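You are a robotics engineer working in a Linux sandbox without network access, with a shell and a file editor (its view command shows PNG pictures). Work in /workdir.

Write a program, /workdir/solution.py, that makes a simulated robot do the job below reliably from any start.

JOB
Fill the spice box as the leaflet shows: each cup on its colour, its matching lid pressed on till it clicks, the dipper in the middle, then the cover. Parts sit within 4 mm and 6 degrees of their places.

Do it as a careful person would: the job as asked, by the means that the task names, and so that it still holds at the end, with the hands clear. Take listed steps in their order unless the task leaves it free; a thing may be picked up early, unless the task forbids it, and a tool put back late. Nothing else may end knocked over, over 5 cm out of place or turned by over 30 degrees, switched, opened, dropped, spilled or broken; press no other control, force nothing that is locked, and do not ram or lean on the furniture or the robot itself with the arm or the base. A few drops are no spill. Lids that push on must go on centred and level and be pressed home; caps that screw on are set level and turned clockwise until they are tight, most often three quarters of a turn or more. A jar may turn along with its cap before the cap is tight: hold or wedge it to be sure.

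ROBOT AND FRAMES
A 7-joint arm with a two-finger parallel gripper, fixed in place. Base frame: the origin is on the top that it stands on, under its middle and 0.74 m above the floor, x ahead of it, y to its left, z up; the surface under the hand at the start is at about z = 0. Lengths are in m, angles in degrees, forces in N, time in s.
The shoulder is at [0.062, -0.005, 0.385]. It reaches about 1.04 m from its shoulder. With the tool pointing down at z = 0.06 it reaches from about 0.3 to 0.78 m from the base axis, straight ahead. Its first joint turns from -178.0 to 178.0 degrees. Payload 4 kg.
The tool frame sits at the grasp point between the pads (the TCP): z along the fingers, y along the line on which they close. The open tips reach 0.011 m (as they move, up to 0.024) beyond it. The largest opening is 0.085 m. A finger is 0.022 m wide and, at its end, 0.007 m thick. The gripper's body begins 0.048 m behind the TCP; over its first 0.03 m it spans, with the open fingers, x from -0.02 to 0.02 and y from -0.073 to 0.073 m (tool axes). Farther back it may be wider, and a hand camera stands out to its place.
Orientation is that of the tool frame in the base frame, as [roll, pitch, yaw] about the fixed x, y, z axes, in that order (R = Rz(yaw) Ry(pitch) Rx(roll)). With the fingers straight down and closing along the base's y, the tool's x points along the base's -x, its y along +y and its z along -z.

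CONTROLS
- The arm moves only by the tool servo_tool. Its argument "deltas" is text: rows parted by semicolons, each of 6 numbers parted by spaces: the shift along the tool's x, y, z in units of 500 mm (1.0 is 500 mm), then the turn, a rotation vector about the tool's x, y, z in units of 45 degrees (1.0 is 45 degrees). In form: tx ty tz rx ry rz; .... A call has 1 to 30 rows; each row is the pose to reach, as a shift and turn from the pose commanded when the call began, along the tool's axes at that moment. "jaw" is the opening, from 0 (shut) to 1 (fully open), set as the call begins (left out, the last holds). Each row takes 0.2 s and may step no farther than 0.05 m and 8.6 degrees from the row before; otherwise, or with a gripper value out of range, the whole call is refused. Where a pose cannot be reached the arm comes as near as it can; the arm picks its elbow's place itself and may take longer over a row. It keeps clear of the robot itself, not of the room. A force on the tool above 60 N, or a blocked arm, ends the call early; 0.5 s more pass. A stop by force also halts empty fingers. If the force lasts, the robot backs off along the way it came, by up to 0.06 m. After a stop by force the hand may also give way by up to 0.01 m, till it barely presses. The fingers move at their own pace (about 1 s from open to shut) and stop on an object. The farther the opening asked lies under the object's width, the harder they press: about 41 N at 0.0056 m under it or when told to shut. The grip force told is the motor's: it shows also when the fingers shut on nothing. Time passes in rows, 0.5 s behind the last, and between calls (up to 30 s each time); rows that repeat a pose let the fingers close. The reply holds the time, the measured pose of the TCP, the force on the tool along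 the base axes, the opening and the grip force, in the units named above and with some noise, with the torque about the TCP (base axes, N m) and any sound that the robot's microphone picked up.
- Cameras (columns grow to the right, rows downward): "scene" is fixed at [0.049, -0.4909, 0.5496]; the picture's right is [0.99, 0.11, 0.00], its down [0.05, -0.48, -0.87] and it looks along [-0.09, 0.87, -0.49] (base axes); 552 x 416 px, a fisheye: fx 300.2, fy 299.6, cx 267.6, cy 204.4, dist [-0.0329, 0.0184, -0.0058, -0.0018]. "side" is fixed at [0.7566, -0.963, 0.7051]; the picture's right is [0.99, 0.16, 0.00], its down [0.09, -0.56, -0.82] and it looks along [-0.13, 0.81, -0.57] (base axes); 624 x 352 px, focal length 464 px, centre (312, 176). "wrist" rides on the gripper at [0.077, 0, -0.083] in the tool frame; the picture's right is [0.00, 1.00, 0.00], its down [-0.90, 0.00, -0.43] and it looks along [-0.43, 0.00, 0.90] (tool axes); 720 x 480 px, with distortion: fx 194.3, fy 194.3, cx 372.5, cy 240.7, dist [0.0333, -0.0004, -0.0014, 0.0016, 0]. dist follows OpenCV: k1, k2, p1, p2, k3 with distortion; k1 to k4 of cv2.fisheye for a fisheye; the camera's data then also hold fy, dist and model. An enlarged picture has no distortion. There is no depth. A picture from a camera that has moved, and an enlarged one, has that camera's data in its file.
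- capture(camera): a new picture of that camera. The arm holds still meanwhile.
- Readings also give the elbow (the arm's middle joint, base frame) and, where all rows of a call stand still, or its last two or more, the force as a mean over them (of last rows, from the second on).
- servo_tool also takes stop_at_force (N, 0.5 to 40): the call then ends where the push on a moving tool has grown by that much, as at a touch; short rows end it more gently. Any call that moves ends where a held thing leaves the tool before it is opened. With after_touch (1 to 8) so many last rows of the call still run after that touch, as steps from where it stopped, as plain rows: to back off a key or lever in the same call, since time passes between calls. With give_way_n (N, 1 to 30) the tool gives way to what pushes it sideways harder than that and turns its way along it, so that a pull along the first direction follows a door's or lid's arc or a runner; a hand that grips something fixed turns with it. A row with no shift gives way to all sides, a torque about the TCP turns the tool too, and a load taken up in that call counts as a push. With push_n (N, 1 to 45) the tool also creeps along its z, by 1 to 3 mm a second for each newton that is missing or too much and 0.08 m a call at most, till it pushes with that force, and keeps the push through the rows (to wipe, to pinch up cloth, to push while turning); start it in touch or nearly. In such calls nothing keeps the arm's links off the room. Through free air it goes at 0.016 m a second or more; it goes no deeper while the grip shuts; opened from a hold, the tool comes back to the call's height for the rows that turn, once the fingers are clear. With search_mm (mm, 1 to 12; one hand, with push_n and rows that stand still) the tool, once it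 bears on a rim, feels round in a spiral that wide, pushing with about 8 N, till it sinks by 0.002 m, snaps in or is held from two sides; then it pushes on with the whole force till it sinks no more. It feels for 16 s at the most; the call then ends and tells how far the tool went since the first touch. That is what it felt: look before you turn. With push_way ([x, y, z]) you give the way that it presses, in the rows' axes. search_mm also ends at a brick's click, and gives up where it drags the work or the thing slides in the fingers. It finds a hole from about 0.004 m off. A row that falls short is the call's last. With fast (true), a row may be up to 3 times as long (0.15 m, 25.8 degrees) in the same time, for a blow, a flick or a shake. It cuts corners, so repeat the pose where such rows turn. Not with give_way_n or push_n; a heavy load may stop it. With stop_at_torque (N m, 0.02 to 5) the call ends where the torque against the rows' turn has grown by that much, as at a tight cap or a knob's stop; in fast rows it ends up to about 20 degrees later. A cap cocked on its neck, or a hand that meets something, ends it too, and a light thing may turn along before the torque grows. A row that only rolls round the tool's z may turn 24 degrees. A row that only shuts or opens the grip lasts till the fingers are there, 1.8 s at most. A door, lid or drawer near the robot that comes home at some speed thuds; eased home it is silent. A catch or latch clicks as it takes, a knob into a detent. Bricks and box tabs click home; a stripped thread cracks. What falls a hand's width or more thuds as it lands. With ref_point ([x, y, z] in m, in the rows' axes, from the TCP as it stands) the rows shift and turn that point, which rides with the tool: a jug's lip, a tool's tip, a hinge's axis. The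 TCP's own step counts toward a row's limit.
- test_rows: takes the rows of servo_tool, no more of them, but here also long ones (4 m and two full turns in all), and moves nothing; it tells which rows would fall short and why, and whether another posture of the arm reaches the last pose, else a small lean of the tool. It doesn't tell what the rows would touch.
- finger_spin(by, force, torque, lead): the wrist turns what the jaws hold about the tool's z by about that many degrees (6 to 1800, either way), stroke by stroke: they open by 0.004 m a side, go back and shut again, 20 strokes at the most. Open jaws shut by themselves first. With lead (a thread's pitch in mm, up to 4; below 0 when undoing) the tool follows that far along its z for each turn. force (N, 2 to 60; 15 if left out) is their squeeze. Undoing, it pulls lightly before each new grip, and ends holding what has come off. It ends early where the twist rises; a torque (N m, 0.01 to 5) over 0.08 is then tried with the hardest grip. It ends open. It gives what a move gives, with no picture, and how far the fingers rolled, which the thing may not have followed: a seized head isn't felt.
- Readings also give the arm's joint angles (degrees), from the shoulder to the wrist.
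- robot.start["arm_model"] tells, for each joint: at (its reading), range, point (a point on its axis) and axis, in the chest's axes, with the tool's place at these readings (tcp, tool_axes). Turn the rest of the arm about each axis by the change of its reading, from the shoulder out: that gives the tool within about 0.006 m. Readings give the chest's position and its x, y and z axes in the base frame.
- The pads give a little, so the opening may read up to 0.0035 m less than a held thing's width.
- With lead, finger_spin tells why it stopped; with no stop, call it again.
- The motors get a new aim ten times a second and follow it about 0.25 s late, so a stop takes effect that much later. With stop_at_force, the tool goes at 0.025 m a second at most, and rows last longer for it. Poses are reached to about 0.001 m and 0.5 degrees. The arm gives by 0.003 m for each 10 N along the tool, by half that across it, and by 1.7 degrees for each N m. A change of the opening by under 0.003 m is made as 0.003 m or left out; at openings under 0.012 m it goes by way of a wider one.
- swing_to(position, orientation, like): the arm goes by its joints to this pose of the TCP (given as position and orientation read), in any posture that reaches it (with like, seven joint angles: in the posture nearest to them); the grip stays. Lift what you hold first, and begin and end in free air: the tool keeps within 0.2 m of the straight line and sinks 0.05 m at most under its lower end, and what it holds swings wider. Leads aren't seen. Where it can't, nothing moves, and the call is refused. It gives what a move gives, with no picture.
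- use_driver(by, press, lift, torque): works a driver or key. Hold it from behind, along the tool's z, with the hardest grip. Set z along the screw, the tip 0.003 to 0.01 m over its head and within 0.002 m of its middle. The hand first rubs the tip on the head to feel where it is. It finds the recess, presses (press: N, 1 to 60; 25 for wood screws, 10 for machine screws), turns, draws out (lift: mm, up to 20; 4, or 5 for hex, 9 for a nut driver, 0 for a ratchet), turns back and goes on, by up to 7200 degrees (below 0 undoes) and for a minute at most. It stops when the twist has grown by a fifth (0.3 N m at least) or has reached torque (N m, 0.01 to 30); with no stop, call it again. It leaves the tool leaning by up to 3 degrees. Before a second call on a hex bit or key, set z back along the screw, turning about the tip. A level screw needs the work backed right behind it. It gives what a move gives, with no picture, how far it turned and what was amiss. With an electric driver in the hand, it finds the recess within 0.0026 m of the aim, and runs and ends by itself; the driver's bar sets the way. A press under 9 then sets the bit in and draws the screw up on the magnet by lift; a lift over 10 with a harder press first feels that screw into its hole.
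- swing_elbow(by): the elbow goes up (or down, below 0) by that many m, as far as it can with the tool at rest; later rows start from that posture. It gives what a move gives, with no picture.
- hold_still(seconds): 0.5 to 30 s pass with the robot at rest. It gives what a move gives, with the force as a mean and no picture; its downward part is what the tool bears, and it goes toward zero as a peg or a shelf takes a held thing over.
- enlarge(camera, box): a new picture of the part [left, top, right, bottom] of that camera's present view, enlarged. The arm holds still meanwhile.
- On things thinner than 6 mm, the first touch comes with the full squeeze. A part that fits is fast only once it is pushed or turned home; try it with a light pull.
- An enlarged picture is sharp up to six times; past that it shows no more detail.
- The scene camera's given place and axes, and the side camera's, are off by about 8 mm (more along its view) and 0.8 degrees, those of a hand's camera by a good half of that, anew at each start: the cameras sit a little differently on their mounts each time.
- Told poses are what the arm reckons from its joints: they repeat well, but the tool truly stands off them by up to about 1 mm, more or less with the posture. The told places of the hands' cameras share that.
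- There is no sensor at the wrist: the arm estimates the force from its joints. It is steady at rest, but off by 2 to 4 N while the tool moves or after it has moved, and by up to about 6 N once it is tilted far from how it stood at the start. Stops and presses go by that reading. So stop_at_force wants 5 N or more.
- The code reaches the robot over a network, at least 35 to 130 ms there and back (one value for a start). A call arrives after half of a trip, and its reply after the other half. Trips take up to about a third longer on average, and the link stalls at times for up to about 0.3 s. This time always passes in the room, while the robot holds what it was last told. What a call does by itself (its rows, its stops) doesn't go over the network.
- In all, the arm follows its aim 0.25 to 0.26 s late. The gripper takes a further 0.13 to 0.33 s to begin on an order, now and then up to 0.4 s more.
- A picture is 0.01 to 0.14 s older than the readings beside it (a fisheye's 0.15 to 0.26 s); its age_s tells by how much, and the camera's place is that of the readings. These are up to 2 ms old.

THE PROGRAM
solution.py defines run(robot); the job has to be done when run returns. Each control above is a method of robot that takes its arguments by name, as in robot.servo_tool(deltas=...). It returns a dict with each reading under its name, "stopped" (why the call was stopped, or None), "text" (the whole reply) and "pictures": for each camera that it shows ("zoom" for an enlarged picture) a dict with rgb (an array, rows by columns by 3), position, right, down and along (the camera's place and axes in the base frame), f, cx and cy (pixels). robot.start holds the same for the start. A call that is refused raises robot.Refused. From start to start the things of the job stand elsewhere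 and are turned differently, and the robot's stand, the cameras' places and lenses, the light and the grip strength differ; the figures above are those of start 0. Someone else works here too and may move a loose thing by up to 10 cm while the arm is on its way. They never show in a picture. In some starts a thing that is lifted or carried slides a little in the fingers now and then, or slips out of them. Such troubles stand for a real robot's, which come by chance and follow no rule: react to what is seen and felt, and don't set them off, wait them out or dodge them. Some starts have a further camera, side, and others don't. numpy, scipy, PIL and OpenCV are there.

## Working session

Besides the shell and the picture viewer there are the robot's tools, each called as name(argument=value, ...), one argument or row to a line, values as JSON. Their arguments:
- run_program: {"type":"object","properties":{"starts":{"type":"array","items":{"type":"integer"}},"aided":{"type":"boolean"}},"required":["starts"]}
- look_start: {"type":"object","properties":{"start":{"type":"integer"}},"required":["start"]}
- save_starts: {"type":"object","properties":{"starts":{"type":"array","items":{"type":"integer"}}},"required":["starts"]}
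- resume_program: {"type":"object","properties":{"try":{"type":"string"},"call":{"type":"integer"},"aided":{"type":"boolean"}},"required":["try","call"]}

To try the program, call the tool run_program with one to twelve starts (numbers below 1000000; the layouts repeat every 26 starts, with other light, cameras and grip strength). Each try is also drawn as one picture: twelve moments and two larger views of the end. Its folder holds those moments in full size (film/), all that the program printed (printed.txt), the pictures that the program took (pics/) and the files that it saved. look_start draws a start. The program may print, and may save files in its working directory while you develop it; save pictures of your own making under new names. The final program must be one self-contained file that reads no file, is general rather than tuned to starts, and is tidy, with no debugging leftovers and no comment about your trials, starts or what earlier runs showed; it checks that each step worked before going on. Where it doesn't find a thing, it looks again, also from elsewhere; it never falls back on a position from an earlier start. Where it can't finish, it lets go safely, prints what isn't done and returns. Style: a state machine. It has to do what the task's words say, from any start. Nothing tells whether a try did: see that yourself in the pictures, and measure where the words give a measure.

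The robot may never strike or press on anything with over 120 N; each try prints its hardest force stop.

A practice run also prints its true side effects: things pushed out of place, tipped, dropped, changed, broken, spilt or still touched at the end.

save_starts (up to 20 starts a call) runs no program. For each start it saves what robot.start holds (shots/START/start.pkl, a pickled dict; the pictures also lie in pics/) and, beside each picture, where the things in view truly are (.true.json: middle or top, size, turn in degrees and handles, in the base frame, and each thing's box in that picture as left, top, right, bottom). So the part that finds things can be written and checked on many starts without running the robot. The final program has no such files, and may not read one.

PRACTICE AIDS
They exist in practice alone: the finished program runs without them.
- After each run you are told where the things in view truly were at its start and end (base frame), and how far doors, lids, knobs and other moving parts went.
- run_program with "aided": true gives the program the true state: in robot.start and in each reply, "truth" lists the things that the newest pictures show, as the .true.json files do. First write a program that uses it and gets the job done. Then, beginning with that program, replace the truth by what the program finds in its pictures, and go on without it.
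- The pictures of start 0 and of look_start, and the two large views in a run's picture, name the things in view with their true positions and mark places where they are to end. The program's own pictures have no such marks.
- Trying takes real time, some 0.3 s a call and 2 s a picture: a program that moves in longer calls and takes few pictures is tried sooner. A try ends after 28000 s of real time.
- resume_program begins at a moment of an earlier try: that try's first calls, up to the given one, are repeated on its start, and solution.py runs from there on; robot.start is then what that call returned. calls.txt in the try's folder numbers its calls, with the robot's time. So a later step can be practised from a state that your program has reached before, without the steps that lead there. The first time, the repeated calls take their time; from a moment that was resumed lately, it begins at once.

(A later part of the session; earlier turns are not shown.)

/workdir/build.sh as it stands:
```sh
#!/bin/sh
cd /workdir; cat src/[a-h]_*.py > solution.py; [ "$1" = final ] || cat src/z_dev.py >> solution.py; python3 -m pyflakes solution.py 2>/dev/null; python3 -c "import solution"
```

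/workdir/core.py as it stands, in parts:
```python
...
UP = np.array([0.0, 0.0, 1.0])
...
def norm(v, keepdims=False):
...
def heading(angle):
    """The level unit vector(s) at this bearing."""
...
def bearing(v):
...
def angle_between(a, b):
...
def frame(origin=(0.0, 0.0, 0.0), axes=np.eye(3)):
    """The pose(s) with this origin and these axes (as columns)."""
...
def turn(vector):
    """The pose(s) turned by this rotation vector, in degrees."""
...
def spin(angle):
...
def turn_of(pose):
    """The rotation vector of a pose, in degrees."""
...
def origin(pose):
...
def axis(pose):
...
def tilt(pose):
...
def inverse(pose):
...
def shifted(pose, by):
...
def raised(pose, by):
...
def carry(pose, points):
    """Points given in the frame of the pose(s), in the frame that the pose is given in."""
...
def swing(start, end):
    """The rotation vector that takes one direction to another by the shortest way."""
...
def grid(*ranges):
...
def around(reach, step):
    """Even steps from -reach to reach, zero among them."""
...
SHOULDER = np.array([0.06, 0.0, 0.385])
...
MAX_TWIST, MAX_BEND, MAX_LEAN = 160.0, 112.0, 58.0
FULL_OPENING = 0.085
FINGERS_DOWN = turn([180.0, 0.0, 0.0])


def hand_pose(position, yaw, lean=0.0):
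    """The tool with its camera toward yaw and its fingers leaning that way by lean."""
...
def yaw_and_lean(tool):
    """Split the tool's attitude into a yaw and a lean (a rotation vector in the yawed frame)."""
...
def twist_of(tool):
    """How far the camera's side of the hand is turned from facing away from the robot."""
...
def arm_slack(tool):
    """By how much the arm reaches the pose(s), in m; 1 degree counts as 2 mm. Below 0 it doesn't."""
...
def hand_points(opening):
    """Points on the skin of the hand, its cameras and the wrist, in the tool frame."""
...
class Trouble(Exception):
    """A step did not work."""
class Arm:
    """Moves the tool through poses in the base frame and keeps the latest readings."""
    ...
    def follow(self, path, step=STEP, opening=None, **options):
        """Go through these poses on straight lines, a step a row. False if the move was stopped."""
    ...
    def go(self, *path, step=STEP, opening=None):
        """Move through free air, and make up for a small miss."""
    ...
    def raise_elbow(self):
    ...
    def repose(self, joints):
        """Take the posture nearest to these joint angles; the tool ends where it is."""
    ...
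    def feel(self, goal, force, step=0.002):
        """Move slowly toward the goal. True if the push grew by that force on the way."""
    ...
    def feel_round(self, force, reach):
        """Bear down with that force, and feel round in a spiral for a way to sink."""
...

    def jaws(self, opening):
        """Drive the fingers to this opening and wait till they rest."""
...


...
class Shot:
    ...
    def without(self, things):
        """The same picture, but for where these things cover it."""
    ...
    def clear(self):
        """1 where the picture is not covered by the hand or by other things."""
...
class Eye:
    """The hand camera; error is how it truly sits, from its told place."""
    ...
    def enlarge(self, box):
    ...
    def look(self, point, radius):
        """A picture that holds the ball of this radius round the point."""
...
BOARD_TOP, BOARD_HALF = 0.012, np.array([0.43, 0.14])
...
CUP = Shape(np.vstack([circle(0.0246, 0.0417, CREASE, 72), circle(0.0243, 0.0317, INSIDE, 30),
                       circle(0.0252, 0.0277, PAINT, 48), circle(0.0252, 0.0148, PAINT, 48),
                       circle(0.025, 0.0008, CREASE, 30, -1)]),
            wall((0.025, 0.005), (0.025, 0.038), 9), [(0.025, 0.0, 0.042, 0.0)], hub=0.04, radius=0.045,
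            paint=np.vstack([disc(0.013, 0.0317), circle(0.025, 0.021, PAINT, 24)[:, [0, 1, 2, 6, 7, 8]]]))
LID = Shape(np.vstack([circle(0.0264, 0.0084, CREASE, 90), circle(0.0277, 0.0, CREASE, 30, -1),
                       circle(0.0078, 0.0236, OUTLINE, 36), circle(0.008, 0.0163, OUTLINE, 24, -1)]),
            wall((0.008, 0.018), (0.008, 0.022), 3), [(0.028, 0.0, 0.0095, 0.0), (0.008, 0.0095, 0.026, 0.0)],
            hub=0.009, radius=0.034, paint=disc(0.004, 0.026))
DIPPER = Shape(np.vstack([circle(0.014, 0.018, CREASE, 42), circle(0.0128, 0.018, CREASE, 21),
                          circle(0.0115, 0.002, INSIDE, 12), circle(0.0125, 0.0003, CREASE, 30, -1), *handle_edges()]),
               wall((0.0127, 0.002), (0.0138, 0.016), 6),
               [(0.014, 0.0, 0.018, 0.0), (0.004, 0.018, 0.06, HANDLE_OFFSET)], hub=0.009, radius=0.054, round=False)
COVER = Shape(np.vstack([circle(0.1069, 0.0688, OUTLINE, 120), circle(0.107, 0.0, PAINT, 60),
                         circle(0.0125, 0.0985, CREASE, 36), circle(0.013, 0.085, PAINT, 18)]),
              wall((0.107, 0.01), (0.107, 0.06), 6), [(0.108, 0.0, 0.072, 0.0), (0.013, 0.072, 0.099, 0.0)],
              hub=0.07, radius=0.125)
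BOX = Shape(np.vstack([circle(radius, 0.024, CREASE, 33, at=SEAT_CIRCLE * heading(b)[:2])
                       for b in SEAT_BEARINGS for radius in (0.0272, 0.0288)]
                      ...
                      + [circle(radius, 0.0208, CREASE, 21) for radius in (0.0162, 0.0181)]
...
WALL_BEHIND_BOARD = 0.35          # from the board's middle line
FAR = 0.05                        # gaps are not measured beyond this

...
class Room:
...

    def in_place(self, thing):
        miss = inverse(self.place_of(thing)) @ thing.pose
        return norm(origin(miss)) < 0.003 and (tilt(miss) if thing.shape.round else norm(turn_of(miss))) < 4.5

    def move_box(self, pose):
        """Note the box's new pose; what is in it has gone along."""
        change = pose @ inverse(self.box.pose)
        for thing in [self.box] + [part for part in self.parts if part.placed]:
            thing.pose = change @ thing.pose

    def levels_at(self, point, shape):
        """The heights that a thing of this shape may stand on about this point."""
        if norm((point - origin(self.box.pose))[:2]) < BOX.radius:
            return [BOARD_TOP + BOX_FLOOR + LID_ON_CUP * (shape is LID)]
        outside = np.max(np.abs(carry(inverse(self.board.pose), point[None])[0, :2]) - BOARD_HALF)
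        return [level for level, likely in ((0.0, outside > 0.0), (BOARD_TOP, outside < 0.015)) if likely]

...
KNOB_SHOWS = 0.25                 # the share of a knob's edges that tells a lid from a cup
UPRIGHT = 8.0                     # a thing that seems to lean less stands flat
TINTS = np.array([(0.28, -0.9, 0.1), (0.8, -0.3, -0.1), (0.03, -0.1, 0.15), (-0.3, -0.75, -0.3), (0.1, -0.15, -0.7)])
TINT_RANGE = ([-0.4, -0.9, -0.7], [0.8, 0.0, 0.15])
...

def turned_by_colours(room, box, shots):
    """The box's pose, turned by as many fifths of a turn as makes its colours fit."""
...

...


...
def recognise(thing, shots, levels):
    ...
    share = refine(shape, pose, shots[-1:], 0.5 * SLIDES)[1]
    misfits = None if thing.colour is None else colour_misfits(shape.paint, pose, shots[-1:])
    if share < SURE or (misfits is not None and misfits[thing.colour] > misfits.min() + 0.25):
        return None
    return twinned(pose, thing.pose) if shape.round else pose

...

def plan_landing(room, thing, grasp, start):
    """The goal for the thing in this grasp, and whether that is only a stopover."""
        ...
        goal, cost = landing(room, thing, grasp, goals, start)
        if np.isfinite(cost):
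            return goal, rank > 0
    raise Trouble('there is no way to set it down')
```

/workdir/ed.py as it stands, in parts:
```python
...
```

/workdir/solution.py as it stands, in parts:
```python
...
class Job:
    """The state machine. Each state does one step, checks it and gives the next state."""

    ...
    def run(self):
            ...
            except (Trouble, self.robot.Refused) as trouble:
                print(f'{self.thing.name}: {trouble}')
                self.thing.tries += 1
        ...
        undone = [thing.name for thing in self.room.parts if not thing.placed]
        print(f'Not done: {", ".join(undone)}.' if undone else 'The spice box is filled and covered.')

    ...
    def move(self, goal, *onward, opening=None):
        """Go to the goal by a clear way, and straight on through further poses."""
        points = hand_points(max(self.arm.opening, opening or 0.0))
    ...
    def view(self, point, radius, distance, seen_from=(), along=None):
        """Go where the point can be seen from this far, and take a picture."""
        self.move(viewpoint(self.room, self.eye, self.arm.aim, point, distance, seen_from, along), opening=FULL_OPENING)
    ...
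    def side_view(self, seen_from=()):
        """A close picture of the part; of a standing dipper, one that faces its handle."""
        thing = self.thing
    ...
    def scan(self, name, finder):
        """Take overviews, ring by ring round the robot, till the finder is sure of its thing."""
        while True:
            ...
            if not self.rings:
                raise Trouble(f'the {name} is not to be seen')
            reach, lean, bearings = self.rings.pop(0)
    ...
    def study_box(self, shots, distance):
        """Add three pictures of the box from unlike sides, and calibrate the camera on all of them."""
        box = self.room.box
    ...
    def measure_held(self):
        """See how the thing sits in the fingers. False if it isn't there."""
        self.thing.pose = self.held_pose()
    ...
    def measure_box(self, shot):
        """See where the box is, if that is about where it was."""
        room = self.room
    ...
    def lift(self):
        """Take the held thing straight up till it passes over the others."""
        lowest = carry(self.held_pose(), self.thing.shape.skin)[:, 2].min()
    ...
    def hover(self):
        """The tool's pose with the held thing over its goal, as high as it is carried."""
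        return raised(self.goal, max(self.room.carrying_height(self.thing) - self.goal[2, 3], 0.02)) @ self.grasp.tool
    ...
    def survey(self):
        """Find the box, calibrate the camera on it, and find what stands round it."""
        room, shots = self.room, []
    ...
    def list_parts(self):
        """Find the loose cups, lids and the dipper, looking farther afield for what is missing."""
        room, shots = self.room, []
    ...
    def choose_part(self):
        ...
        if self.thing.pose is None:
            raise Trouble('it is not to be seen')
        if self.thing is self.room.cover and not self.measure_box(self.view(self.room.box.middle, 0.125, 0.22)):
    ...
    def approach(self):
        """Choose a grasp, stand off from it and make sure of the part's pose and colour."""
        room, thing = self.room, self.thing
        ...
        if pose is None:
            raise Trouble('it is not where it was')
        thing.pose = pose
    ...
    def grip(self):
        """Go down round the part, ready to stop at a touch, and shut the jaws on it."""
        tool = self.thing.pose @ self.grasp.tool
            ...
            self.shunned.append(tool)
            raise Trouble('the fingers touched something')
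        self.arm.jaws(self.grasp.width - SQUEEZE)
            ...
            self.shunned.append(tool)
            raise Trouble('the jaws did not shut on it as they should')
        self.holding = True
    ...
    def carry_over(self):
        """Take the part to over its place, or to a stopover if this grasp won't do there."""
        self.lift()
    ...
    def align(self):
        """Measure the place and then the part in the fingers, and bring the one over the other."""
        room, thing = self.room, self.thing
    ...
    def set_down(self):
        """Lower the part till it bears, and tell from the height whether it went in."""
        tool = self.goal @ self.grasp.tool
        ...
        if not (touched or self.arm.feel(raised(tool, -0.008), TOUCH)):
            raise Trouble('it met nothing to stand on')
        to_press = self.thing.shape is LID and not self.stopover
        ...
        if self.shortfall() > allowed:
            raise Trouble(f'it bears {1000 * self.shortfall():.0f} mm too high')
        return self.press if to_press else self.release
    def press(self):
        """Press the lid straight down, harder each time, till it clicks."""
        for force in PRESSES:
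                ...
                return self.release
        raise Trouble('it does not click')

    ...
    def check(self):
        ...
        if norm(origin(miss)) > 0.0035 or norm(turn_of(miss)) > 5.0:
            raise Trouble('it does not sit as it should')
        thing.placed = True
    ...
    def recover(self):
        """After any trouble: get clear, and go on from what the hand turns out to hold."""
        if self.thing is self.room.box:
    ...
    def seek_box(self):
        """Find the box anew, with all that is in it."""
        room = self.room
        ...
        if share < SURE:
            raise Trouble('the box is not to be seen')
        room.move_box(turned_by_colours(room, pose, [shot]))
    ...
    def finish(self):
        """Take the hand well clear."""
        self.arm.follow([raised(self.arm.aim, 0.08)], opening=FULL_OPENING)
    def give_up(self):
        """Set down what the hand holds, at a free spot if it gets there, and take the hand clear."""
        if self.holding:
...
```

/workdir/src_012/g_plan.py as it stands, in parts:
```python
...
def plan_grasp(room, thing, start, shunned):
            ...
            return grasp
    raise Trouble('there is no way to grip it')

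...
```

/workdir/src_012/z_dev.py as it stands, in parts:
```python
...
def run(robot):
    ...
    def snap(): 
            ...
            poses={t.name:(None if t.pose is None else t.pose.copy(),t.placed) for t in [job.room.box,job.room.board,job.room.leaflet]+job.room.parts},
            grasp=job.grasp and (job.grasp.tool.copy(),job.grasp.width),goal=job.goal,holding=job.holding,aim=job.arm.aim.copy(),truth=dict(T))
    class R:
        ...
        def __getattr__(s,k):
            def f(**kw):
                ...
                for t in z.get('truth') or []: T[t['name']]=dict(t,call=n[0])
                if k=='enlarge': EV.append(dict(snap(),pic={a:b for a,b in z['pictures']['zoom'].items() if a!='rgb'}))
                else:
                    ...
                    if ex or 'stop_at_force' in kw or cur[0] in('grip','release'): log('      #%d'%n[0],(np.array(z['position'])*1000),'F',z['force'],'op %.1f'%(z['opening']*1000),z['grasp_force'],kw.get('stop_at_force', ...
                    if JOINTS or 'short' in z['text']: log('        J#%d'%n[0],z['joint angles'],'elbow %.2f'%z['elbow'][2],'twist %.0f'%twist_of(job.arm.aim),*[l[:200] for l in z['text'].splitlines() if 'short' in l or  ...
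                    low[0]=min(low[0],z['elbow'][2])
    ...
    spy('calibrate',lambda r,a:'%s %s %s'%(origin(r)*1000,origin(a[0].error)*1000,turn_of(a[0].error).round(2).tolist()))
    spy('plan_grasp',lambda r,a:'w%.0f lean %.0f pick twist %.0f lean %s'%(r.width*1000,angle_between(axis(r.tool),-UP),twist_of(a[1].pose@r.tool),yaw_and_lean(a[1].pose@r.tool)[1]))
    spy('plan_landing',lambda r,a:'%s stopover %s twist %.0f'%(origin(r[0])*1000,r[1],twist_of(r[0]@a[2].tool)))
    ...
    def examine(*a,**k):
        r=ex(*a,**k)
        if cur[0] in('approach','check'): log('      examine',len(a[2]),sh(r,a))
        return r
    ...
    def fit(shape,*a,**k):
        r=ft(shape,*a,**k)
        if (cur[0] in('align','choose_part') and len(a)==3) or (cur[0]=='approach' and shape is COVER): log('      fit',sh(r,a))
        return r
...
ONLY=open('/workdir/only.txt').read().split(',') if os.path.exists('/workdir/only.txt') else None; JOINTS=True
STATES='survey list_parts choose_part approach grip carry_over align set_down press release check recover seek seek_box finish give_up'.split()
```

```bash
cd /workdir && cat > src/h_job.py <<'E'
# ---------------------------------------------------------------------------------------------
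# The job
# ---------------------------------------------------------------------------------------------

WHOLE_VIEW = (0, 0, 720, 480)
RINGS = ((0.36, 15, (80, 27, -27, -80)), (0.43, 35, (55, 18, -18, -55)), (0.38, 25, (70, 35, 0, -35, -70)))
TILES = (((-0.11, -0.1), (-0.13, 0.09), (-0.39, 0.09), (-0.38, -0.08)), ((-0.25, 0.0), (0.05, 0.1), (0.06, -0.14)),
         ((-0.25, -0.2), (-0.55, 0.0), (0.33, 0.1), (0.33, -0.12)))
TABLE = patch([0.35, 0.0], 0.85, 0.008, BOARD_TOP)
TABLE = TABLE[(norm(TABLE) > 0.2) & (norm(TABLE) < 1.0) & (TABLE[:, 0] > -0.15)]
TOUCH = 8.0                       # N
PRESSES = ((18.0, 0.001), (30.0, 0.0015), (40.0, 0.002), (40.0, 0.003))     # N, and m a row
SQUEEZE = 0.007                   # the jaws are told to shut this far under a thing's width
ENTRY = 0.016                     # above its place, a thing is lowered slowly from here on
MAX_TRIES = 9


class Job:
    """The state machine. Each state does one step, checks it and gives the next state."""

    def __init__(self, robot):
        self.robot, self.arm, self.room = robot, Arm(robot), Room()
        self.eye = Eye(self.arm)
        self.thing = self.room.box          # what the present step is about
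        self.grasp = self.goal = None
        self.holding = self.stopover = self.inspected = False
        self.overviews, self.rings = [], []
        self.views = []                     # close pictures of the thing
        self.searches = []                  # the points that were looked at, each with the pose it was seen from
        self.shunned = []                   # poses in which a grip failed

    def run(self):
        state = self.survey
        while state is not None:
            try:
                state = state()
            except (Trouble, self.robot.Refused) as trouble:
                print(f'{self.thing.name}: {trouble}')
                self.thing.tries += 1
                state = self.recover if self.thing.tries < MAX_TRIES else self.give_up
        undone = [thing.name for thing in self.room.parts if not thing.placed]
        print(f'Not done: {", ".join(undone)}.' if undone else 'The spice box is filled and covered.')

    # Moving

    def move(self, goal, *onward, opening=None):
        """Go to the goal by a clear way, and straight on through further poses."""
        points = hand_points(max(self.arm.opening, opening or 0.0))
        if self.holding:
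            points = np.vstack([points, carry(inverse(self.grasp.tool), self.thing.shape.skin)])
        held = self.thing if self.holding else None
        self.arm.go(*route(self.room, self.arm.aim, self.arm.twist, goal, points, held), *onward, opening=opening)

    def straighten(self):
        """Bring the arm back to its plain posture if the wrist has flipped over or the elbow has sunk aside."""
        joints = self.arm.joints
        if abs(joints[4]) > 110:            # flipping back moves the hand least where it is in line with the forearm
            side = 0.0 if self.room.board.pose is None else bearing(self.room.on_board(-0.25, 0.0) - SHOULDER)
            twist = np.copysign(90.0, joints[4])
            self.move(hand_pose(0.5 * heading(side) + [SHOULDER[0], 0.0, 0.5], side, 55) @ spin(-twist))
            self.arm.repose([side, 10, 0, 100, 0, 10, twist])
        elif abs(joints[2]) > 40:
            self.arm.raise_elbow()

    def held_pose(self):
        return self.arm.pose @ inverse(self.grasp.tool)

    def shortfall(self):
        return self.held_pose()[2, 3] - self.goal[2, 3]

    def lift(self):
        """Take the held thing straight up till it passes over the others."""
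        lowest = carry(self.held_pose(), self.thing.shape.skin)[:, 2].min()
        self.arm.go(raised(self.arm.aim, max(self.room.carrying_height(self.thing) - lowest, 0.0)), step=0.02)

    def hover(self):
        """The tool's pose with the held thing over its goal, as high as it is carried."""
        return raised(self.goal, max(self.room.carrying_height(self.thing) - self.goal[2, 3], 0.02)) @ self.grasp.tool

    def let_go(self):
        self.arm.jaws(self.grasp.width + LOOSE)
        self.holding, self.arm.aim = False, self.arm.pose
        self.arm.go(backed(self.arm.aim), step=0.02)

    def lower_and_let_go(self):
        self.arm.feel(raised(self.arm.aim, -self.arm.aim[2, 3]), TOUCH, step=0.004)
        self.thing.pose = self.held_pose()
        self.let_go()

    # Looking

    def view(self, point, radius, distance, seen_from=(), along=None):
        """Go where the point can be seen from this far, and take a picture."""
        self.straighten()
        self.move(viewpoint(self.room, self.eye, self.arm.aim, point, distance, seen_from, along), opening=FULL_OPENING)
        return self.eye.look(point, radius)

    def new_view(self, point, radius, distance):
        """Like view, from another side than the last times."""
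        shot = self.view(point, radius, distance, [tool for at, tool in self.searches if norm(at - point) < 0.05][-3:])
        self.searches.append((point, shot.tool))
        return shot

    def side_view(self, seen_from=()):
        """A close picture of the part; of a standing dipper, one that faces its handle."""
        thing = self.thing
        along = 0.3 * thing.pose[:3, 0] - UP if thing.shape is DIPPER and tilt(thing.pose) < 45 else None
        return self.view(thing.middle, thing.shape.radius + 0.015, 0.2, seen_from, along)

    def look_at_thing(self):
        return self.eye.look(self.thing.middle, self.thing.shape.radius + 0.015)

    def scan(self, name, finder, anew=False):
        """Take overviews, ring by ring round the robot, till the finder is sure of its thing."""
        if anew:
            self.overviews, self.rings = [], list(RINGS)
        while True:
            pose, share = finder([shot.without([]) for shot in self.overviews])
            if share > SURE:
                return pose
            if not self.rings:
                raise Trouble(f'the {name} is not to be seen')
            reach, lean, bearings = self.rings.pop(0)
            for side in np.copysign(1.0, self.arm.aim[1, 3]) * np.array(bearings):
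                self.move(hand_pose(reach * heading(side) + [SHOULDER[0], 0.0, 0.35], side, lean), opening=FULL_OPENING)
                self.overviews.append(self.eye.enlarge(WHOLE_VIEW))

    def scan_for_cover(self, anew=False):
        places = TABLE[norm(TABLE - origin(self.room.box.pose)) > 0.2]
        self.room.cover.pose = self.scan('cover', lambda views: find_cover(places, views), anew)

    def study_box(self, shots, distance):
        """Add three pictures of the box from unlike sides, and calibrate the camera on all of them."""
        box = self.room.box
        shots += [self.new_view(box.middle, 0.135, distance) for _ in range(3)]
        box.pose = calibrate(self.eye, box.pose, shots)

    def measure_box(self, shot):
        """See where the box is, if that is about where it was."""
        room = self.room
        shot = shot.without(room.known(but=room.box))
        pose, share = polish(BOX, seeds_round(BOX, room.box.pose, 0.006, 0.001, around(3, 1)), [shot], SLIDES_AND_SPINS)
        if share > SURE:
            room.move_box(pose)
        return share > SURE

    def measure_cup(self, cup, shot):
        pose, share = polish(CUP, seeds_round(CUP, cup.pose, 0.004, 0.001), [shot], SLIDES)
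        found = share > SURE and has_its_colour(cup, pose, shot)
        if found:
            cup.pose = pose
        return found

    def measure_held(self):
        """See how the thing sits in the fingers. False if it isn't there."""
        self.thing.pose = self.held_pose()
        shot = self.look_at_thing()
        pose, share = find_held(self.thing.shape, self.grasp, shot)
        if share > SURE:
            self.thing.pose, self.grasp = pose, Grasp(inverse(pose) @ shot.tool, self.grasp.width, self.grasp.cost)
        return share > SURE

    def measure_thing(self, shots):
        thing = self.thing
        pose = recognise(thing, shots, self.room.levels_at(thing.middle, thing.shape))
        if pose is None:
            thing.lose()
            raise Trouble('it is not where it was')
        thing.pose = pose

    # The states

    def survey(self):
        """Find the box, calibrate the camera on it, and find what stands round it."""
        room, shots = self.room, []
        room.box.pose = self.scan('box', lambda views: find_box(TABLE, views), anew=True)
        self.study_box(shots, 0.42)
        self.scan_for_cover()
        room.board.pose = self.scan('board', lambda views: find_board(room.box, room.cover, views))
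        room.leaflet.pose = self.scan('leaflet', lambda views: find_leaflet(room.board.pose, views))
        self.study_box(shots, 0.24)
        room.box.pose = turned_by_colours(room, room.box.pose, [shot.without([]) for shot in shots[3:]])
        self.overviews = []
        return self.list_parts

    def list_parts(self):
        """Find the loose cups, lids and the dipper, looking farther afield for what is missing."""
        room, shots = self.room, []
        wanted = [thing for thing in room.parts[:-1] if not thing.placed]
        places = carry(room.board.pose, grid(around(0.66, 0.004), around(0.3, 0.004), [0.0]))
        for tiles in TILES:
            shots += [self.new_view(room.on_board(*tile), 0.19, 0.38) for tile in tiles]
            take_stock(room, wanted, places, shots)
            wanted = [thing for thing in wanted if thing.pose is None]
            if not wanted:
                break
        if self.thing in wanted:
            raise Trouble('it is not to be seen')
        return self.choose_part

    def choose_part(self):
        """Go on with the first part that isn't in its place; one that keeps failing waits for those of its kind."""
        undone = [thing for thing in self.room.parts if not thing.placed]
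        if not undone:
            return self.finish
        thing = min((thing for thing in undone if thing.shape is undone[0].shape), key=lambda thing: thing.tries // 3)
        self.thing, self.views = thing, []
        if thing.pose is None:
            return self.seek
        if thing is self.room.cover and not self.inspected and not self.room.is_over_box(thing):
            return self.inspect
        return self.approach

    def inspect(self):
        """Before the cover goes on, measure the box and see that all is still in it."""
        room = self.room
        shot = self.new_view(room.box.middle, 0.125, 0.22)
        if not self.measure_box(shot):
            return self.seek_box
        for part in room.lids + [room.dipper]:
            part.placed = recognise(part, [shot], room.levels_at(part.middle, part.shape)) is not None
        self.inspected = True
        return self.choose_part

    def approach(self):
        """Choose a grasp, stand off from it and make sure of the part's pose and colour."""
        room, thing = self.room, self.thing
        if room.in_place(thing):
            self.views = [self.side_view()]
            return self.check
        self.grasp = plan_grasp(room, thing, self.arm.aim, self.shunned)
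        stand_offs = [backed(thing.pose @ self.grasp.tool)] if self.grasp else []
        there = any(norm(origin(way)) < 0.03 and norm(turn_of(way)) < 20
                    for way in (inverse(self.arm.aim) @ pose for pose in stand_offs))
        to_take = (1 if self.grasp and thing.shape.round and room.stands_flat(thing) else 2) - len(self.views)
        if to_take < 0 and not self.grasp:
            raise Trouble('there is no way to grip it')
        if to_take < 0 or (to_take == 0 and there):
            return self.grip
        if to_take == 2 or not self.grasp or (there and self.views):
            self.views.append(self.side_view(stand_offs + [shot.tool for shot in self.views[-1:]]))
        else:
            self.straighten()
            self.move(stand_offs[0], opening=self.grasp.width + WIDE)
            self.views.append(self.look_at_thing())
        self.measure_thing(self.views[-2:])
        return self.approach

    def grip(self):
        """Go down round the part, ready to stop at a touch, and shut the jaws on it."""
        tool = self.thing.pose @ self.grasp.tool
        self.shunned.append(tool)
        self.move(backed(tool), backed(tool, 0.052), backed(tool, 0.035), opening=self.grasp.width + WIDE)
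        if self.arm.feel(tool, TOUCH, step=0.004) and norm(origin(self.arm.pose) - origin(tool)) > 0.002:
            raise Trouble('the fingers touched something')
        self.arm.jaws(self.grasp.width - SQUEEZE)
        if not self.arm.grips(self.grasp.width):
            raise Trouble('the jaws did not shut on it as they should')
        self.holding, self.shunned, self.thing.clicked = True, [], False
        return self.carry_over

    def carry_over(self):
        """Take the part to over its place, or to a stopover if this grasp won't do there."""
        if self.thing is self.room.cover and not self.inspected:
            return self.put_aside
        self.lift()
        self.goal, self.stopover = plan_landing(self.room, self.thing, self.grasp, self.arm.aim)
        hover = self.hover()
        aside = shifted(hover, -0.03 * heading(yaw_and_lean(hover)[0]))     # from here the cup shows beside its lid
        self.move(aside if self.thing.shape is LID and np.isfinite(strain(aside)) else hover)
        return self.align

    def align(self):
        """Measure the place and then the part in the fingers, and bring the one over the other."""
        room, thing = self.room, self.thing
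        thing.pose = self.held_pose()
        if not self.stopover and thing is not room.cover:
            target = room.cups[thing.colour] if thing.shape is LID else room.box
            shot = self.eye.look(target.middle, target.shape.radius + 0.01)
            if not (self.measure_box(shot) if target is room.box else self.measure_cup(target, shot.without([thing]))):
                return self.seek_box
        if not self.measure_held():
            raise Trouble('it is not to be seen in the fingers')
        self.goal, stopover = plan_landing(room, thing, self.grasp, self.arm.aim)
        if stopover != self.stopover:
            return self.carry_over
        hover, entry = self.hover(), raised(self.goal, ENTRY) @ self.grasp.tool
        self.move(hover, *np.linspace(hover, entry, 5) if thing is not room.cover else [])
        return self.set_down

    def set_down(self):
        """Lower the part till it bears, and tell from the height whether it went in."""
        tool = self.goal @ self.grasp.tool
        self.arm.heard, self.inspected = '', False
        touched = self.thing is self.room.cover and self.arm.feel(raised(tool, ENTRY), TOUCH, step=0.004)
        if not (touched or self.arm.feel(raised(tool, -0.008), TOUCH)):
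            raise Trouble('it met nothing to stand on')
        to_press = self.thing.shape is LID and not self.stopover
        allowed = 0.0055 if to_press else 0.0035
        if allowed < self.shortfall() < ENTRY - 0.001:
            self.arm.feel_round(10.0, 0.003)
        if self.shortfall() > allowed:
            raise Trouble(f'it bears {1000 * self.shortfall():.0f} mm too high')
        return self.press if to_press else self.release

    def press(self):
        """Press the lid straight down, harder each time, till it clicks."""
        for force, step in PRESSES:
            start = self.arm.aim
            if not self.arm.feel(raised(start, -0.012 - force * GIVE), force, step):
                self.arm.follow([start])
            if 'snap' in self.arm.heard or 'click' in self.arm.heard:
                self.thing.clicked = True
                return self.release
        raise Trouble('it does not click')

    def release(self):
        self.thing.pose = self.goal
        self.let_go()
        if self.stopover:
            return self.choose_part
        self.views = [self.side_view() if self.thing is self.room.dipper else self.look_at_thing()]
        return self.check

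    def check(self):
        """See that the part is in its place. If it seems not to be, the box may have shifted under it."""
        room, thing = self.room, self.thing
        self.measure_thing(self.views)
        if not room.in_place(thing) and thing is not room.cover:
            if not self.measure_box(self.new_view(room.box.middle, 0.125, 0.22)):
                return self.seek_box
        if not room.in_place(thing):
            raise Trouble('it does not sit as it should')
        thing.placed = True
        return self.choose_part

    def recover(self):
        """After any trouble: get clear, and go on from what the hand turns out to hold."""
        if self.thing is self.room.box:
            return self.survey
        if self.holding and self.thing.clicked:
            return self.release
        if self.holding and self.arm.grips(self.grasp.width):
            self.lift()
            self.straighten()
            return self.carry_over if self.measure_held() else self.put_aside
        if self.holding:
            self.holding, self.thing.pose = False, self.held_pose()
            self.thing.lose()
        if self.grasp and self.room.clearance(self.arm.pose, hand_points(self.arm.opening)) < 0.02:
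            self.let_go()
        return self.choose_part

    def put_aside(self):
        """Set the part down at a free spot, however it sits in the fingers, to begin anew with it."""
        self.lift()
        self.goal, _ = plan_landing(self.room, self.thing, self.grasp, self.arm.aim, aside=True)
        self.move(self.hover())
        self.lower_and_let_go()
        return self.choose_part

    def seek(self):
        """Look for the part round where it went missing, and then everywhere."""
        room, thing = self.room, self.thing
        if thing.lost_at is not None:
            middle = thing.lost_at * [1, 1, 0]
            shots = [self.new_view(middle + 0.03 * UP, 0.12 + thing.shape.radius, 0.33) for _ in range(2)]
            if thing is room.cover:
                pose, share = find_cover(patch(middle, 0.16, 0.008, BOARD_TOP), shots)
                thing.pose = pose if share > SURE else None
            else:
                take_stock(room, [thing], patch(middle, 0.16, 0.004, 0.0), shots)
        if thing.pose is None and thing is room.cover:
            self.scan_for_cover(anew=True)
        return self.list_parts if thing.pose is None else self.choose_part

    def seek_box(self):
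        """Find the box anew, with all that is in it."""
        room = self.room
        room.box.tries += 1
        if room.box.tries > MAX_TRIES:
            return self.give_up
        if self.holding:
            self.move(max((raised(self.arm.aim, by) for by in (0.0, 0.04, 0.08, 0.12)),
                          key=lambda tool: tool[2, 3] * np.isfinite(strain(tool))))
            self.thing.pose = self.held_pose()
            shot = self.eye.look(room.box.middle, 0.23).without([self.thing])
        else:
            shot = self.new_view(room.box.middle, 0.23, 0.35)
        pose, share = find_filled_box(room, shot)
        if share > SURE:
            room.move_box(turned_by_colours(room, pose, [shot]))
            return self.carry_over if self.holding else self.choose_part
        if self.holding:
            return self.put_aside
        raise Trouble('the box is not to be seen')

    def finish(self):
        """Take the hand well clear."""
        self.arm.follow([raised(self.arm.aim, 0.08)], opening=FULL_OPENING)

    def give_up(self):
        """Set down what the hand holds, at a free spot if it gets there, and take the hand clear."""
        for way_out in (self.release if self.thing.clicked else self.put_aside, self.lower_and_let_go):
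            if self.holding:
                with suppress(Trouble, self.robot.Refused):
                    way_out()
        return self.finish


def run(robot):
    Job(robot).run()
E
cat > e2.py <<'E'
from ed import edit
edit('b','FULL_OPENING = 0.085\n','FULL_OPENING = 0.085\nGIVE = 0.0003                     # the arm gives by this much for each N along the tool\n',
'''    def jaws(self, opening):''','''    def grips(self, width):
        """Whether the jaws rest on something of this width."""
        return max(width - 0.004, 0.001) < self.opening < width + 0.0025

    def jaws(self, opening):''')
edit('e','''    def in_place(self, thing):
        miss = inverse(self.place_of(thing)) @ thing.pose
        return norm(origin(miss)) < 0.003 and (tilt(miss) if thing.shape.round else norm(turn_of(miss))) < 4.5
''','''    def in_place(self, thing):
        miss = inverse(self.place_of(thing)) @ thing.pose
        if thing.shape is LID:
            return thing.clicked and norm(origin(miss)) < 0.006
        return norm(origin(miss)) < 0.003 and (tilt(miss) if thing.shape.round else norm(turn_of(miss))) < 4.5

    def on_board(self, x, y):
        return origin(self.board.pose @ frame([x, y, 0.02]))

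    def is_over_box(self, thing):
        return norm((thing.middle - self.box.middle)[:2]) < BOX.radius + thing.shape.solids[0][0] - 0.005

    def stands_flat(self, thing):
        return tilt(thing.pose) < UPRIGHT and any(abs(thing.pose[2, 3] - level) < 0.004
                                                  for level in self.levels_at(thing.middle, thing.shape))
''','FAR = 0.05 ','UPRIGHT = 8.0                     # a thing that seems to lean less stands flat\nFAR = 0.05 ')
edit('f','UPRIGHT = 8.0                     # a thing that seems to lean less stands flat\n','',
'''    misfits = None if thing.colour is None else colour_misfits(shape.paint, pose, shots[-1:])
    if share < SURE or (misfits is not None and misfits[thing.colour] > misfits.min() + 0.25):
''','''    if share < SURE or not has_its_colour(thing, pose, shots[-1]):
''','''def turned_by_colours(''','''def has_its_colour(thing, pose, shot):
    misfits = None if thing.colour is None else colour_misfits(thing.shape.paint, pose, [shot])
    return misfits is None or misfits[thing.colour] < misfits.min() + 0.25


def turned_by_colours(''')
edit('g','''def plan_landing(room, thing, grasp, start):''','''def plan_landing(room, thing, grasp, start, aside=False):''',
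'''        if np.isfinite(cost):
            return goal, rank > 0''','''        if np.isfinite(cost) and (rank or not aside):
            return goal, rank > 0''')
edit('z',"aim=job.arm.aim.copy(),","aim=job.arm.aim.copy(),tool=job.arm.pose,",
"if k=='enlarge': EV.append(dict(snap(),pic=","if k=='enlarge': job.arm.reply=z; EV.append(dict(snap(),pic=",
"spy('plan_grasp',lambda r,a:'w%.0f","spy('plan_grasp',lambda r,a:r and 'w%.0f",
"if cur[0] in('approach','check'): log(","if cur[0] in('approach','check','inspect'): log(",
"if (cur[0] in('align','choose_part') and len(a)==3) or (cur[0]=='approach' and shape is COVER):","if cur[0] in('align','inspect','check') and len(a)==3 and len(a[0])>30 and (shape is BOX or cur[0]=='align'):",
"choose_part approach","choose_part inspect put_aside approach",
"log('        J#%d'%n[0],","log('        J#%d'%n[0],k if k!='servo_tool' else '',")
E
python3 e2.py && ./build.sh && cat > t27.py <<'E'
from dev import *
C=load('abcdefg'); np.set_printoptions(precision=1,suppress=True,legacy='1.25',linewidth=200)
e=[e for e in events(C,'012_start2') if e.state=='recover'][-1]; room,t=room_of(C,e); g=C.Grasp(*e.grasp,0); t0=time.time()
goal,so=C.plan_landing(room,t,g,e.aim); hover=C.raised(goal,room.carrying_height(t)-goal[2,3])@g.tool
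pts=np.vstack([C.hand_points(0.05),C.carry(C.inverse(g.tool),t.shape.skin)]); p=C.route(room,e.aim,C.twist_of(e.aim),hover,pts,t); print(time.time()-t0,len(p))
print(np.column_stack([C.origin(p)*1000,C.twist_of(p),C.angle_between(C.axis(p),-C.UP),room.clearance(p,pts,t)*1000,C.arm_slack(p)*1000])[::2])
for e in [e for e in events(C,'012_start18') if e.state=='seek' and e.thing=='green cup'][:1]:
    e2=[x for x in events(C,'012_start18') if x.call<e.call][-1]; room,t=room_of(C,e2)
    for dt in (0,0.5,1,2,4):
        t.pose=C.turn(C.swing(C.UP,C.axis(t.pose))/18*dt)@C.frame(axes=t.pose[:3,:3]); t.pose=C.shifted(t.pose,C.origin(e2.poses[t.name][0])); t0=time.time(); g=C.plan_grasp(room,t,e.aim,[]); print(C.tilt(t.pose),g and C.angle_between(C.axis(g.tool),-C.UP),time.time()-t0, g and C.plan_landing(room,t,g,e.aim)[1])
E
python3 t27.py
```

```text
0.21463727951049805 19
[[815.1  46.8 125.1 102.9  36.   28.   28.9]
 [785.4  77.4 125.1  99.7  36.   36.4  47.2]
 [754.5 105.5 125.1  96.5  36.   50.   65.4]
 [716.   72.6 125.1  84.9  36.   27.8  73.2]
 [676.   43.1 125.   73.9  36.1  32.5  81.3]
 [634.8  16.8 125.   63.3  36.1  43.8  75.7]
 [592.5  -6.  125.   53.3  36.1  50.   71.4]
 [549.4 -25.3 124.9  43.7  36.2  48.2  69.7]
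 [505.7 -41.2 124.9  34.6  36.2  48.   70.7]
 [461.5 -53.6 124.9  26.   36.2  30.8  74.4]]
18.193549019270087 36.0 0.4487955570220947 False
18.698925380916503 36.0 0.4200277328491211 False
19.73775456874517 42.0 0.3799598217010498 False
21.930838409716856 42.0 0.28452110290527344 False
26.804358056320623 48.0 0.1455066204071045 False
```

```bash
cd /workdir && ls && wc -l src/*.py && cat src/a_base.py src/b_arm.py
```

```text
__pycache__
build.sh
cal.pkl
core.py
data
dev.py
e1.py
e2.py
ed.py
geo0.py
lay.py
lay.txt
lay2.py
lib0.py
m1.py
m2.py
m3.py
m4.npy
mont.py
o1.txt
pics
r1.pkl
r2.pkl
runs
shots
slid.py
solution.py
src
src_012
start0
t1.py
t10.py
t11.py
t12.py
t13.py
t14.py
t15.py
t16.py
t17.py
t18.py
t19.py
t2.py
t20.py
t21.py
t22.py
t23.py
t24.py
t25.py
t26.py
t27.py
t3.py
t4.py
t5.py
t6.py
t7.py
t8.py
t9.py
v
  130 src/a_base.py
  176 src/b_arm.py
  135 src/c_eye.py
  222 src/d_shape.py
  218 src/e_room.py
  329 src/f_find.py
  125 src/g_plan.py
  412 src/h_job.py
   33 src/z_collect.py
   83 src/z_dev.py
 1863 total
"""Fill the spice box: five cups, five lids, the dipper and the cover, in that order.

All that is known of the room comes from the hand camera. Each thing is found by fitting a model
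of its edges to enlarged pictures, and is measured anew before it is gripped, while it is held and
after it is let go. A state machine (class Job) takes the steps one by one and checks each.

Lengths are in m and angles in degrees unless said otherwise. A pose is a 4 x 4 matrix. A thing's
own frame has its origin in the middle of its foot and its z along its axis.
"""
import itertools
from contextlib import suppress
from dataclasses import dataclass
from functools import cached_property

import cv2
import numpy as np
from scipy.ndimage import maximum_filter
from scipy.optimize import least_squares, linear_sum_assignment
from scipy.spatial.transform import Rotation

UP = np.array([0.0, 0.0, 1.0])


# ---------------------------------------------------------------------------------------------
# Poses
# ---------------------------------------------------------------------------------------------

def norm(v, keepdims=False):
    return np.sqrt(np.sum(np.square(v), axis=-1, keepdims=keepdims))


def unit(v):
    return v / np.maximum(norm(v, keepdims=True), 1e-12)


def wrap(angle):
    return (angle + 180.0) % 360.0 - 180.0


def heading(angle):
    """The level unit vector(s) at this bearing."""
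    angle = np.radians(angle)
    return np.stack([np.cos(angle), np.sin(angle), np.zeros_like(angle)], axis=-1)


def bearing(v):
    return np.degrees(np.arctan2(v[..., 1], v[..., 0]))


def angle_between(a, b):
    return np.degrees(np.arccos(np.clip(np.sum(unit(a) * unit(b), axis=-1), -1.0, 1.0)))


def frame(origin=(0.0, 0.0, 0.0), axes=np.eye(3)):
    """The pose(s) with this origin and these axes (as columns)."""
    origin = np.asarray(origin, float)
    pose = np.zeros(np.broadcast_shapes(origin.shape[:-1], axes.shape[:-2]) + (4, 4))
    pose[..., :3, :3], pose[..., :3, 3], pose[..., 3, 3] = axes, origin, 1.0
    return pose


def turn(vector):
    """The pose(s) turned by this rotation vector, in degrees."""
    vector = np.array(vector, float)
    axes = Rotation.from_rotvec(vector.reshape(-1, 3), degrees=True).as_matrix()
    return frame(axes=axes.reshape(vector.shape[:-1] + (3, 3)))


def spin(angle):
    return turn(np.multiply.outer(angle, UP))


def pitch(angle):
    return turn(np.multiply.outer(angle, [0.0, 1.0, 0.0]))


def turn_of(pose):
    """The rotation vector of a pose, in degrees."""
    return Rotation.from_matrix(pose[..., :3, :3]).as_rotvec(degrees=True)


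def origin(pose):
    return pose[..., :3, 3]


def axis(pose):
    return pose[..., :3, 2]


def tilt(pose):
    return angle_between(axis(pose), UP)


def inverse(pose):
    return np.linalg.inv(pose)


def shifted(pose, by):
    return frame(origin(pose) + by, pose[..., :3, :3])


def raised(pose, by):
    return shifted(pose, np.multiply.outer(by, UP))


def carry(pose, points):
    """Points given in the frame of the pose(s), in the frame that the pose is given in."""
    return points @ np.swapaxes(pose[..., :3, :3], -1, -2) + origin(pose)[..., None, :]


def swing(start, end):
    """The rotation vector that takes one direction to another by the shortest way."""
    return unit(np.cross(start, end)) * angle_between(start, end)[..., None]


def twinned(pose, like):
    """The pose of a round thing, spun about its axis so as to lie nearest to another."""
    return frame(origin(pose), (turn(swing(axis(like), axis(pose))) @ like)[:3, :3])


def grid(*ranges):
    return np.array(list(itertools.product(*ranges)), float)


def around(reach, step):
    """Even steps from -reach to reach, zero among them."""
    count = int(round(reach / step))
    return np.arange(-count, count + 1) * step


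# ---------------------------------------------------------------------------------------------
# The arm and the hand
# ---------------------------------------------------------------------------------------------

SHOULDER = np.array([0.06, 0.0, 0.385])
UPPER_ARM, FOREARM, HAND_LENGTH = 0.421, 0.314, 0.31
WRIST_SPAN = (0.252, 0.724)       # from the shoulder to the wrist, a little inside the joints' ranges
MAX_TWIST, MAX_BEND, MAX_LEAN = 160.0, 112.0, 58.0
FULL_OPENING = 0.085
GIVE = 0.0003                     # the arm gives by this much for each N along the tool
FINGERS_DOWN = turn([180.0, 0.0, 0.0])


def hand_pose(position, yaw, lean=0.0):
    """The tool with its camera toward yaw and its fingers leaning that way by lean."""
    return shifted(spin(yaw) @ FINGERS_DOWN @ pitch(lean), position)


def wrist_of(tool):
    return origin(tool) - HAND_LENGTH * axis(tool) - SHOULDER


def yaw_and_lean(tool):
    """Split the tool's attitude into a yaw and a lean (a rotation vector in the yawed frame)."""
    lean = swing(-UP, axis(tool))
    yaw = bearing((turn(-lean) @ tool)[..., :3, 0])
    return yaw, np.einsum('...ij,...j->...i', spin(-yaw)[..., :3, :3], lean)


def twist_of(tool):
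    """How far the camera's side of the hand is turned from facing away from the robot."""
    return wrap(yaw_and_lean(tool)[0] - bearing(wrist_of(tool)))


def arm_slack(tool):
    """By how much the arm reaches the pose(s), in m; 1 degree counts as 2 mm. Below 0 it doesn't."""
    wrist = wrist_of(tool)
    span = norm(wrist)
    at_wrist = np.arccos(np.clip((FOREARM ** 2 + span ** 2 - UPPER_ARM ** 2) / (2 * FOREARM * span), -1, 1))
    slope = np.arcsin(wrist[..., 2] / span) - at_wrist
    forearm = heading(bearing(wrist)) * np.cos(slope)[..., None] + np.multiply.outer(np.sin(slope), UP)
    return np.minimum.reduce([span - WRIST_SPAN[0], WRIST_SPAN[1] - span,
                              0.002 * (MAX_BEND - angle_between(forearm, axis(tool)))])


def fingertip(opening):
    """How far the tips reach beyond the TCP: they swing on links as the jaws close."""
    return np.sqrt(0.0572 ** 2 - (opening / 2 - 0.005) ** 2) - 0.0325


def hand_blocks(opening):
    """The fingers and the palm as convex blocks in the tool frame: (half width, outline in y, z)."""
    pad, tip = opening / 2, fingertip(opening)
    finger = [(0.011, [(pad, tip), (pad + 0.007, tip), (pad + 0.007, tip - 0.038), (pad, tip - 0.038)]),
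              (0.008, [(pad + 0.007, tip - 0.008), (pad + 0.012, tip - 0.018), (pad + 0.016, tip - 0.04),
                       (pad + 0.007, tip - 0.04)]),
              (0.0195, [(pad + 0.002, tip - 0.046), (pad + 0.016, tip - 0.043), (pad + 0.03, tip - 0.054),
                        (0.052 + pad / 2, -0.062), (0.04, -0.1), (0.006, -0.07)])]
    blocks = [(half, np.array(outline) * [side, 1]) for half, outline in finger for side in (-1, 1)]
    return blocks + [(0.03, np.array([(-0.035, -0.06), (0.035, -0.06), (0.035, -0.07), (-0.035, -0.07)]))]


def hand_points(opening):
    """Points on the skin of the hand, its cameras and the wrist, in the tool frame."""
    points = []
    for half, outline in hand_blocks(opening):
        for a, b in zip(outline, np.roll(outline, -1, axis=0)):
            edge = np.linspace(a, b, 1 + int(norm(b - a) / 0.012), endpoint=False)
            points += [(x, y, z) for y, z in edge for x in (-half, 0.0, half)]
    points += list(grid([0.055, 0.08, 0.105], [-0.03, 0.0, 0.03], [-0.07, -0.12]))
    points += list(grid([0.085], [-0.05, 0.0, 0.05], [-0.15, -0.2]))
    points += [0.048 * heading(a) - z * UP for a in range(0, 360, 45) for z in (0.1, 0.16, 0.23, 0.31)]
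    return np.array(points)


class Trouble(Exception):
    """A step did not work."""


class Arm:
    """Moves the tool through poses in the base frame and keeps the latest readings."""

    STEP, TURN, ROWS = 0.045, 8.0, 20

    def __init__(self, robot):
        self.robot, self.reply, self.heard = robot, robot.start, ''
        self.aim = self.pose

    @property
    def pose(self):
        axes = Rotation.from_euler('xyz', self.reply['orientation'], degrees=True).as_matrix()
        return frame(self.reply['position'], axes)

    @property
    def opening(self):
        return self.reply['opening']

    @property
    def joints(self):
        return self.reply['joint angles']

    @property
    def twist(self):
        """The twist of the hand; near half a turn, the wrist joints tell which way round it got there."""
        twist, joints = twist_of(self.aim), self.joints
        if abs(twist) > 135 and twist * (joints[6] + joints[4] * np.cos(np.radians(joints[5]))) < 0:
            twist -= np.sign(twist) * 360
        return twist

    def _send(self, poses, **options):
        steps = inverse(self.aim) @ np.array(poses)
        rows = np.hstack([origin(steps) / 0.5, turn_of(steps) / 45.0])
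        deltas = '; '.join(' '.join(f'{value:.6f}' for value in row) for row in rows)
        self.reply = self.robot.servo_tool(deltas=deltas, **options)
        self.heard += ' '.join(line for line in self.reply['text'].splitlines() if line.startswith('heard'))
        self.aim = self.pose if self.reply['stopped'] else poses[-1]
        return not self.reply['stopped']

    def follow(self, path, step=STEP, opening=None, **options):
        """Go through these poses on straight lines, a step a row. False if the move was stopped."""
        poses, last = [], self.aim
        for goal in path:
            way = inverse(last) @ goal
            count = int(max(norm(origin(way)) / step, norm(turn_of(way)) / self.TURN)) + 1
            poses += [last @ shifted(turn(part * turn_of(way)), part * origin(way))
                      for part in np.arange(1, count + 1) / count]
            last = goal
        poses.append(last)
        if opening is not None:
            options['jaw'] = float(min(opening / FULL_OPENING, 1.0))
        calls = np.array_split(np.array(poses), (len(poses) - 1) // self.ROWS + 1)
        return all(self._send(rows, **options) for rows in calls)

    def go(self, *path, step=STEP, opening=None):
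        """Move through free air, and make up for a small miss."""
        for way in (path, path[-1:]):
            if not self.follow(way, step, opening):
                raise Trouble(f'the arm was stopped on its way ({self.reply["stopped"]})')
            miss = inverse(self.aim) @ self.pose
            size = max(norm(origin(miss)) / 0.002, norm(turn_of(miss)) / 1.5)
            if size < 1:
                self.aim = self.aim @ shifted(turn(turn_of(miss) / 3), origin(miss) / 3)
                return
            self.aim = self.pose
            if size > 5:
                break
        if size > 2:
            raise Trouble('the arm fell short of its goal')

    def raise_elbow(self):
        self.reply = self.robot.swing_elbow(by=0.4)

    def repose(self, joints):
        """Take the posture nearest to these joint angles; the tool ends where it is."""
        self.reply = self.robot.swing_to(position=self.reply['position'], orientation=self.reply['orientation'],
                                         like=[float(angle) for angle in joints])
        self.aim = self.pose

    def feel(self, goal, force, step=0.002):
        """Move slowly toward the goal. True if the push grew by that force on the way."""
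        return not self.follow([goal], step, stop_at_force=force)

    def feel_round(self, force, reach):
        """Bear down with that force, and feel round in a spiral for a way to sink."""
        self._send([self.aim] * 2, push_n=force, search_mm=1000 * reach, push_way=list(-self.aim[2, :3]))
        self.aim = self.pose

    def grips(self, width):
        """Whether the jaws rest on something of this width."""
        return max(width - 0.004, 0.001) < self.opening < width + 0.0025

    def jaws(self, opening):
        """Drive the fingers to this opening and wait till they rest."""
        self._send([self.aim], jaw=float(np.clip(opening / FULL_OPENING, 0.0, 1.0)))
```

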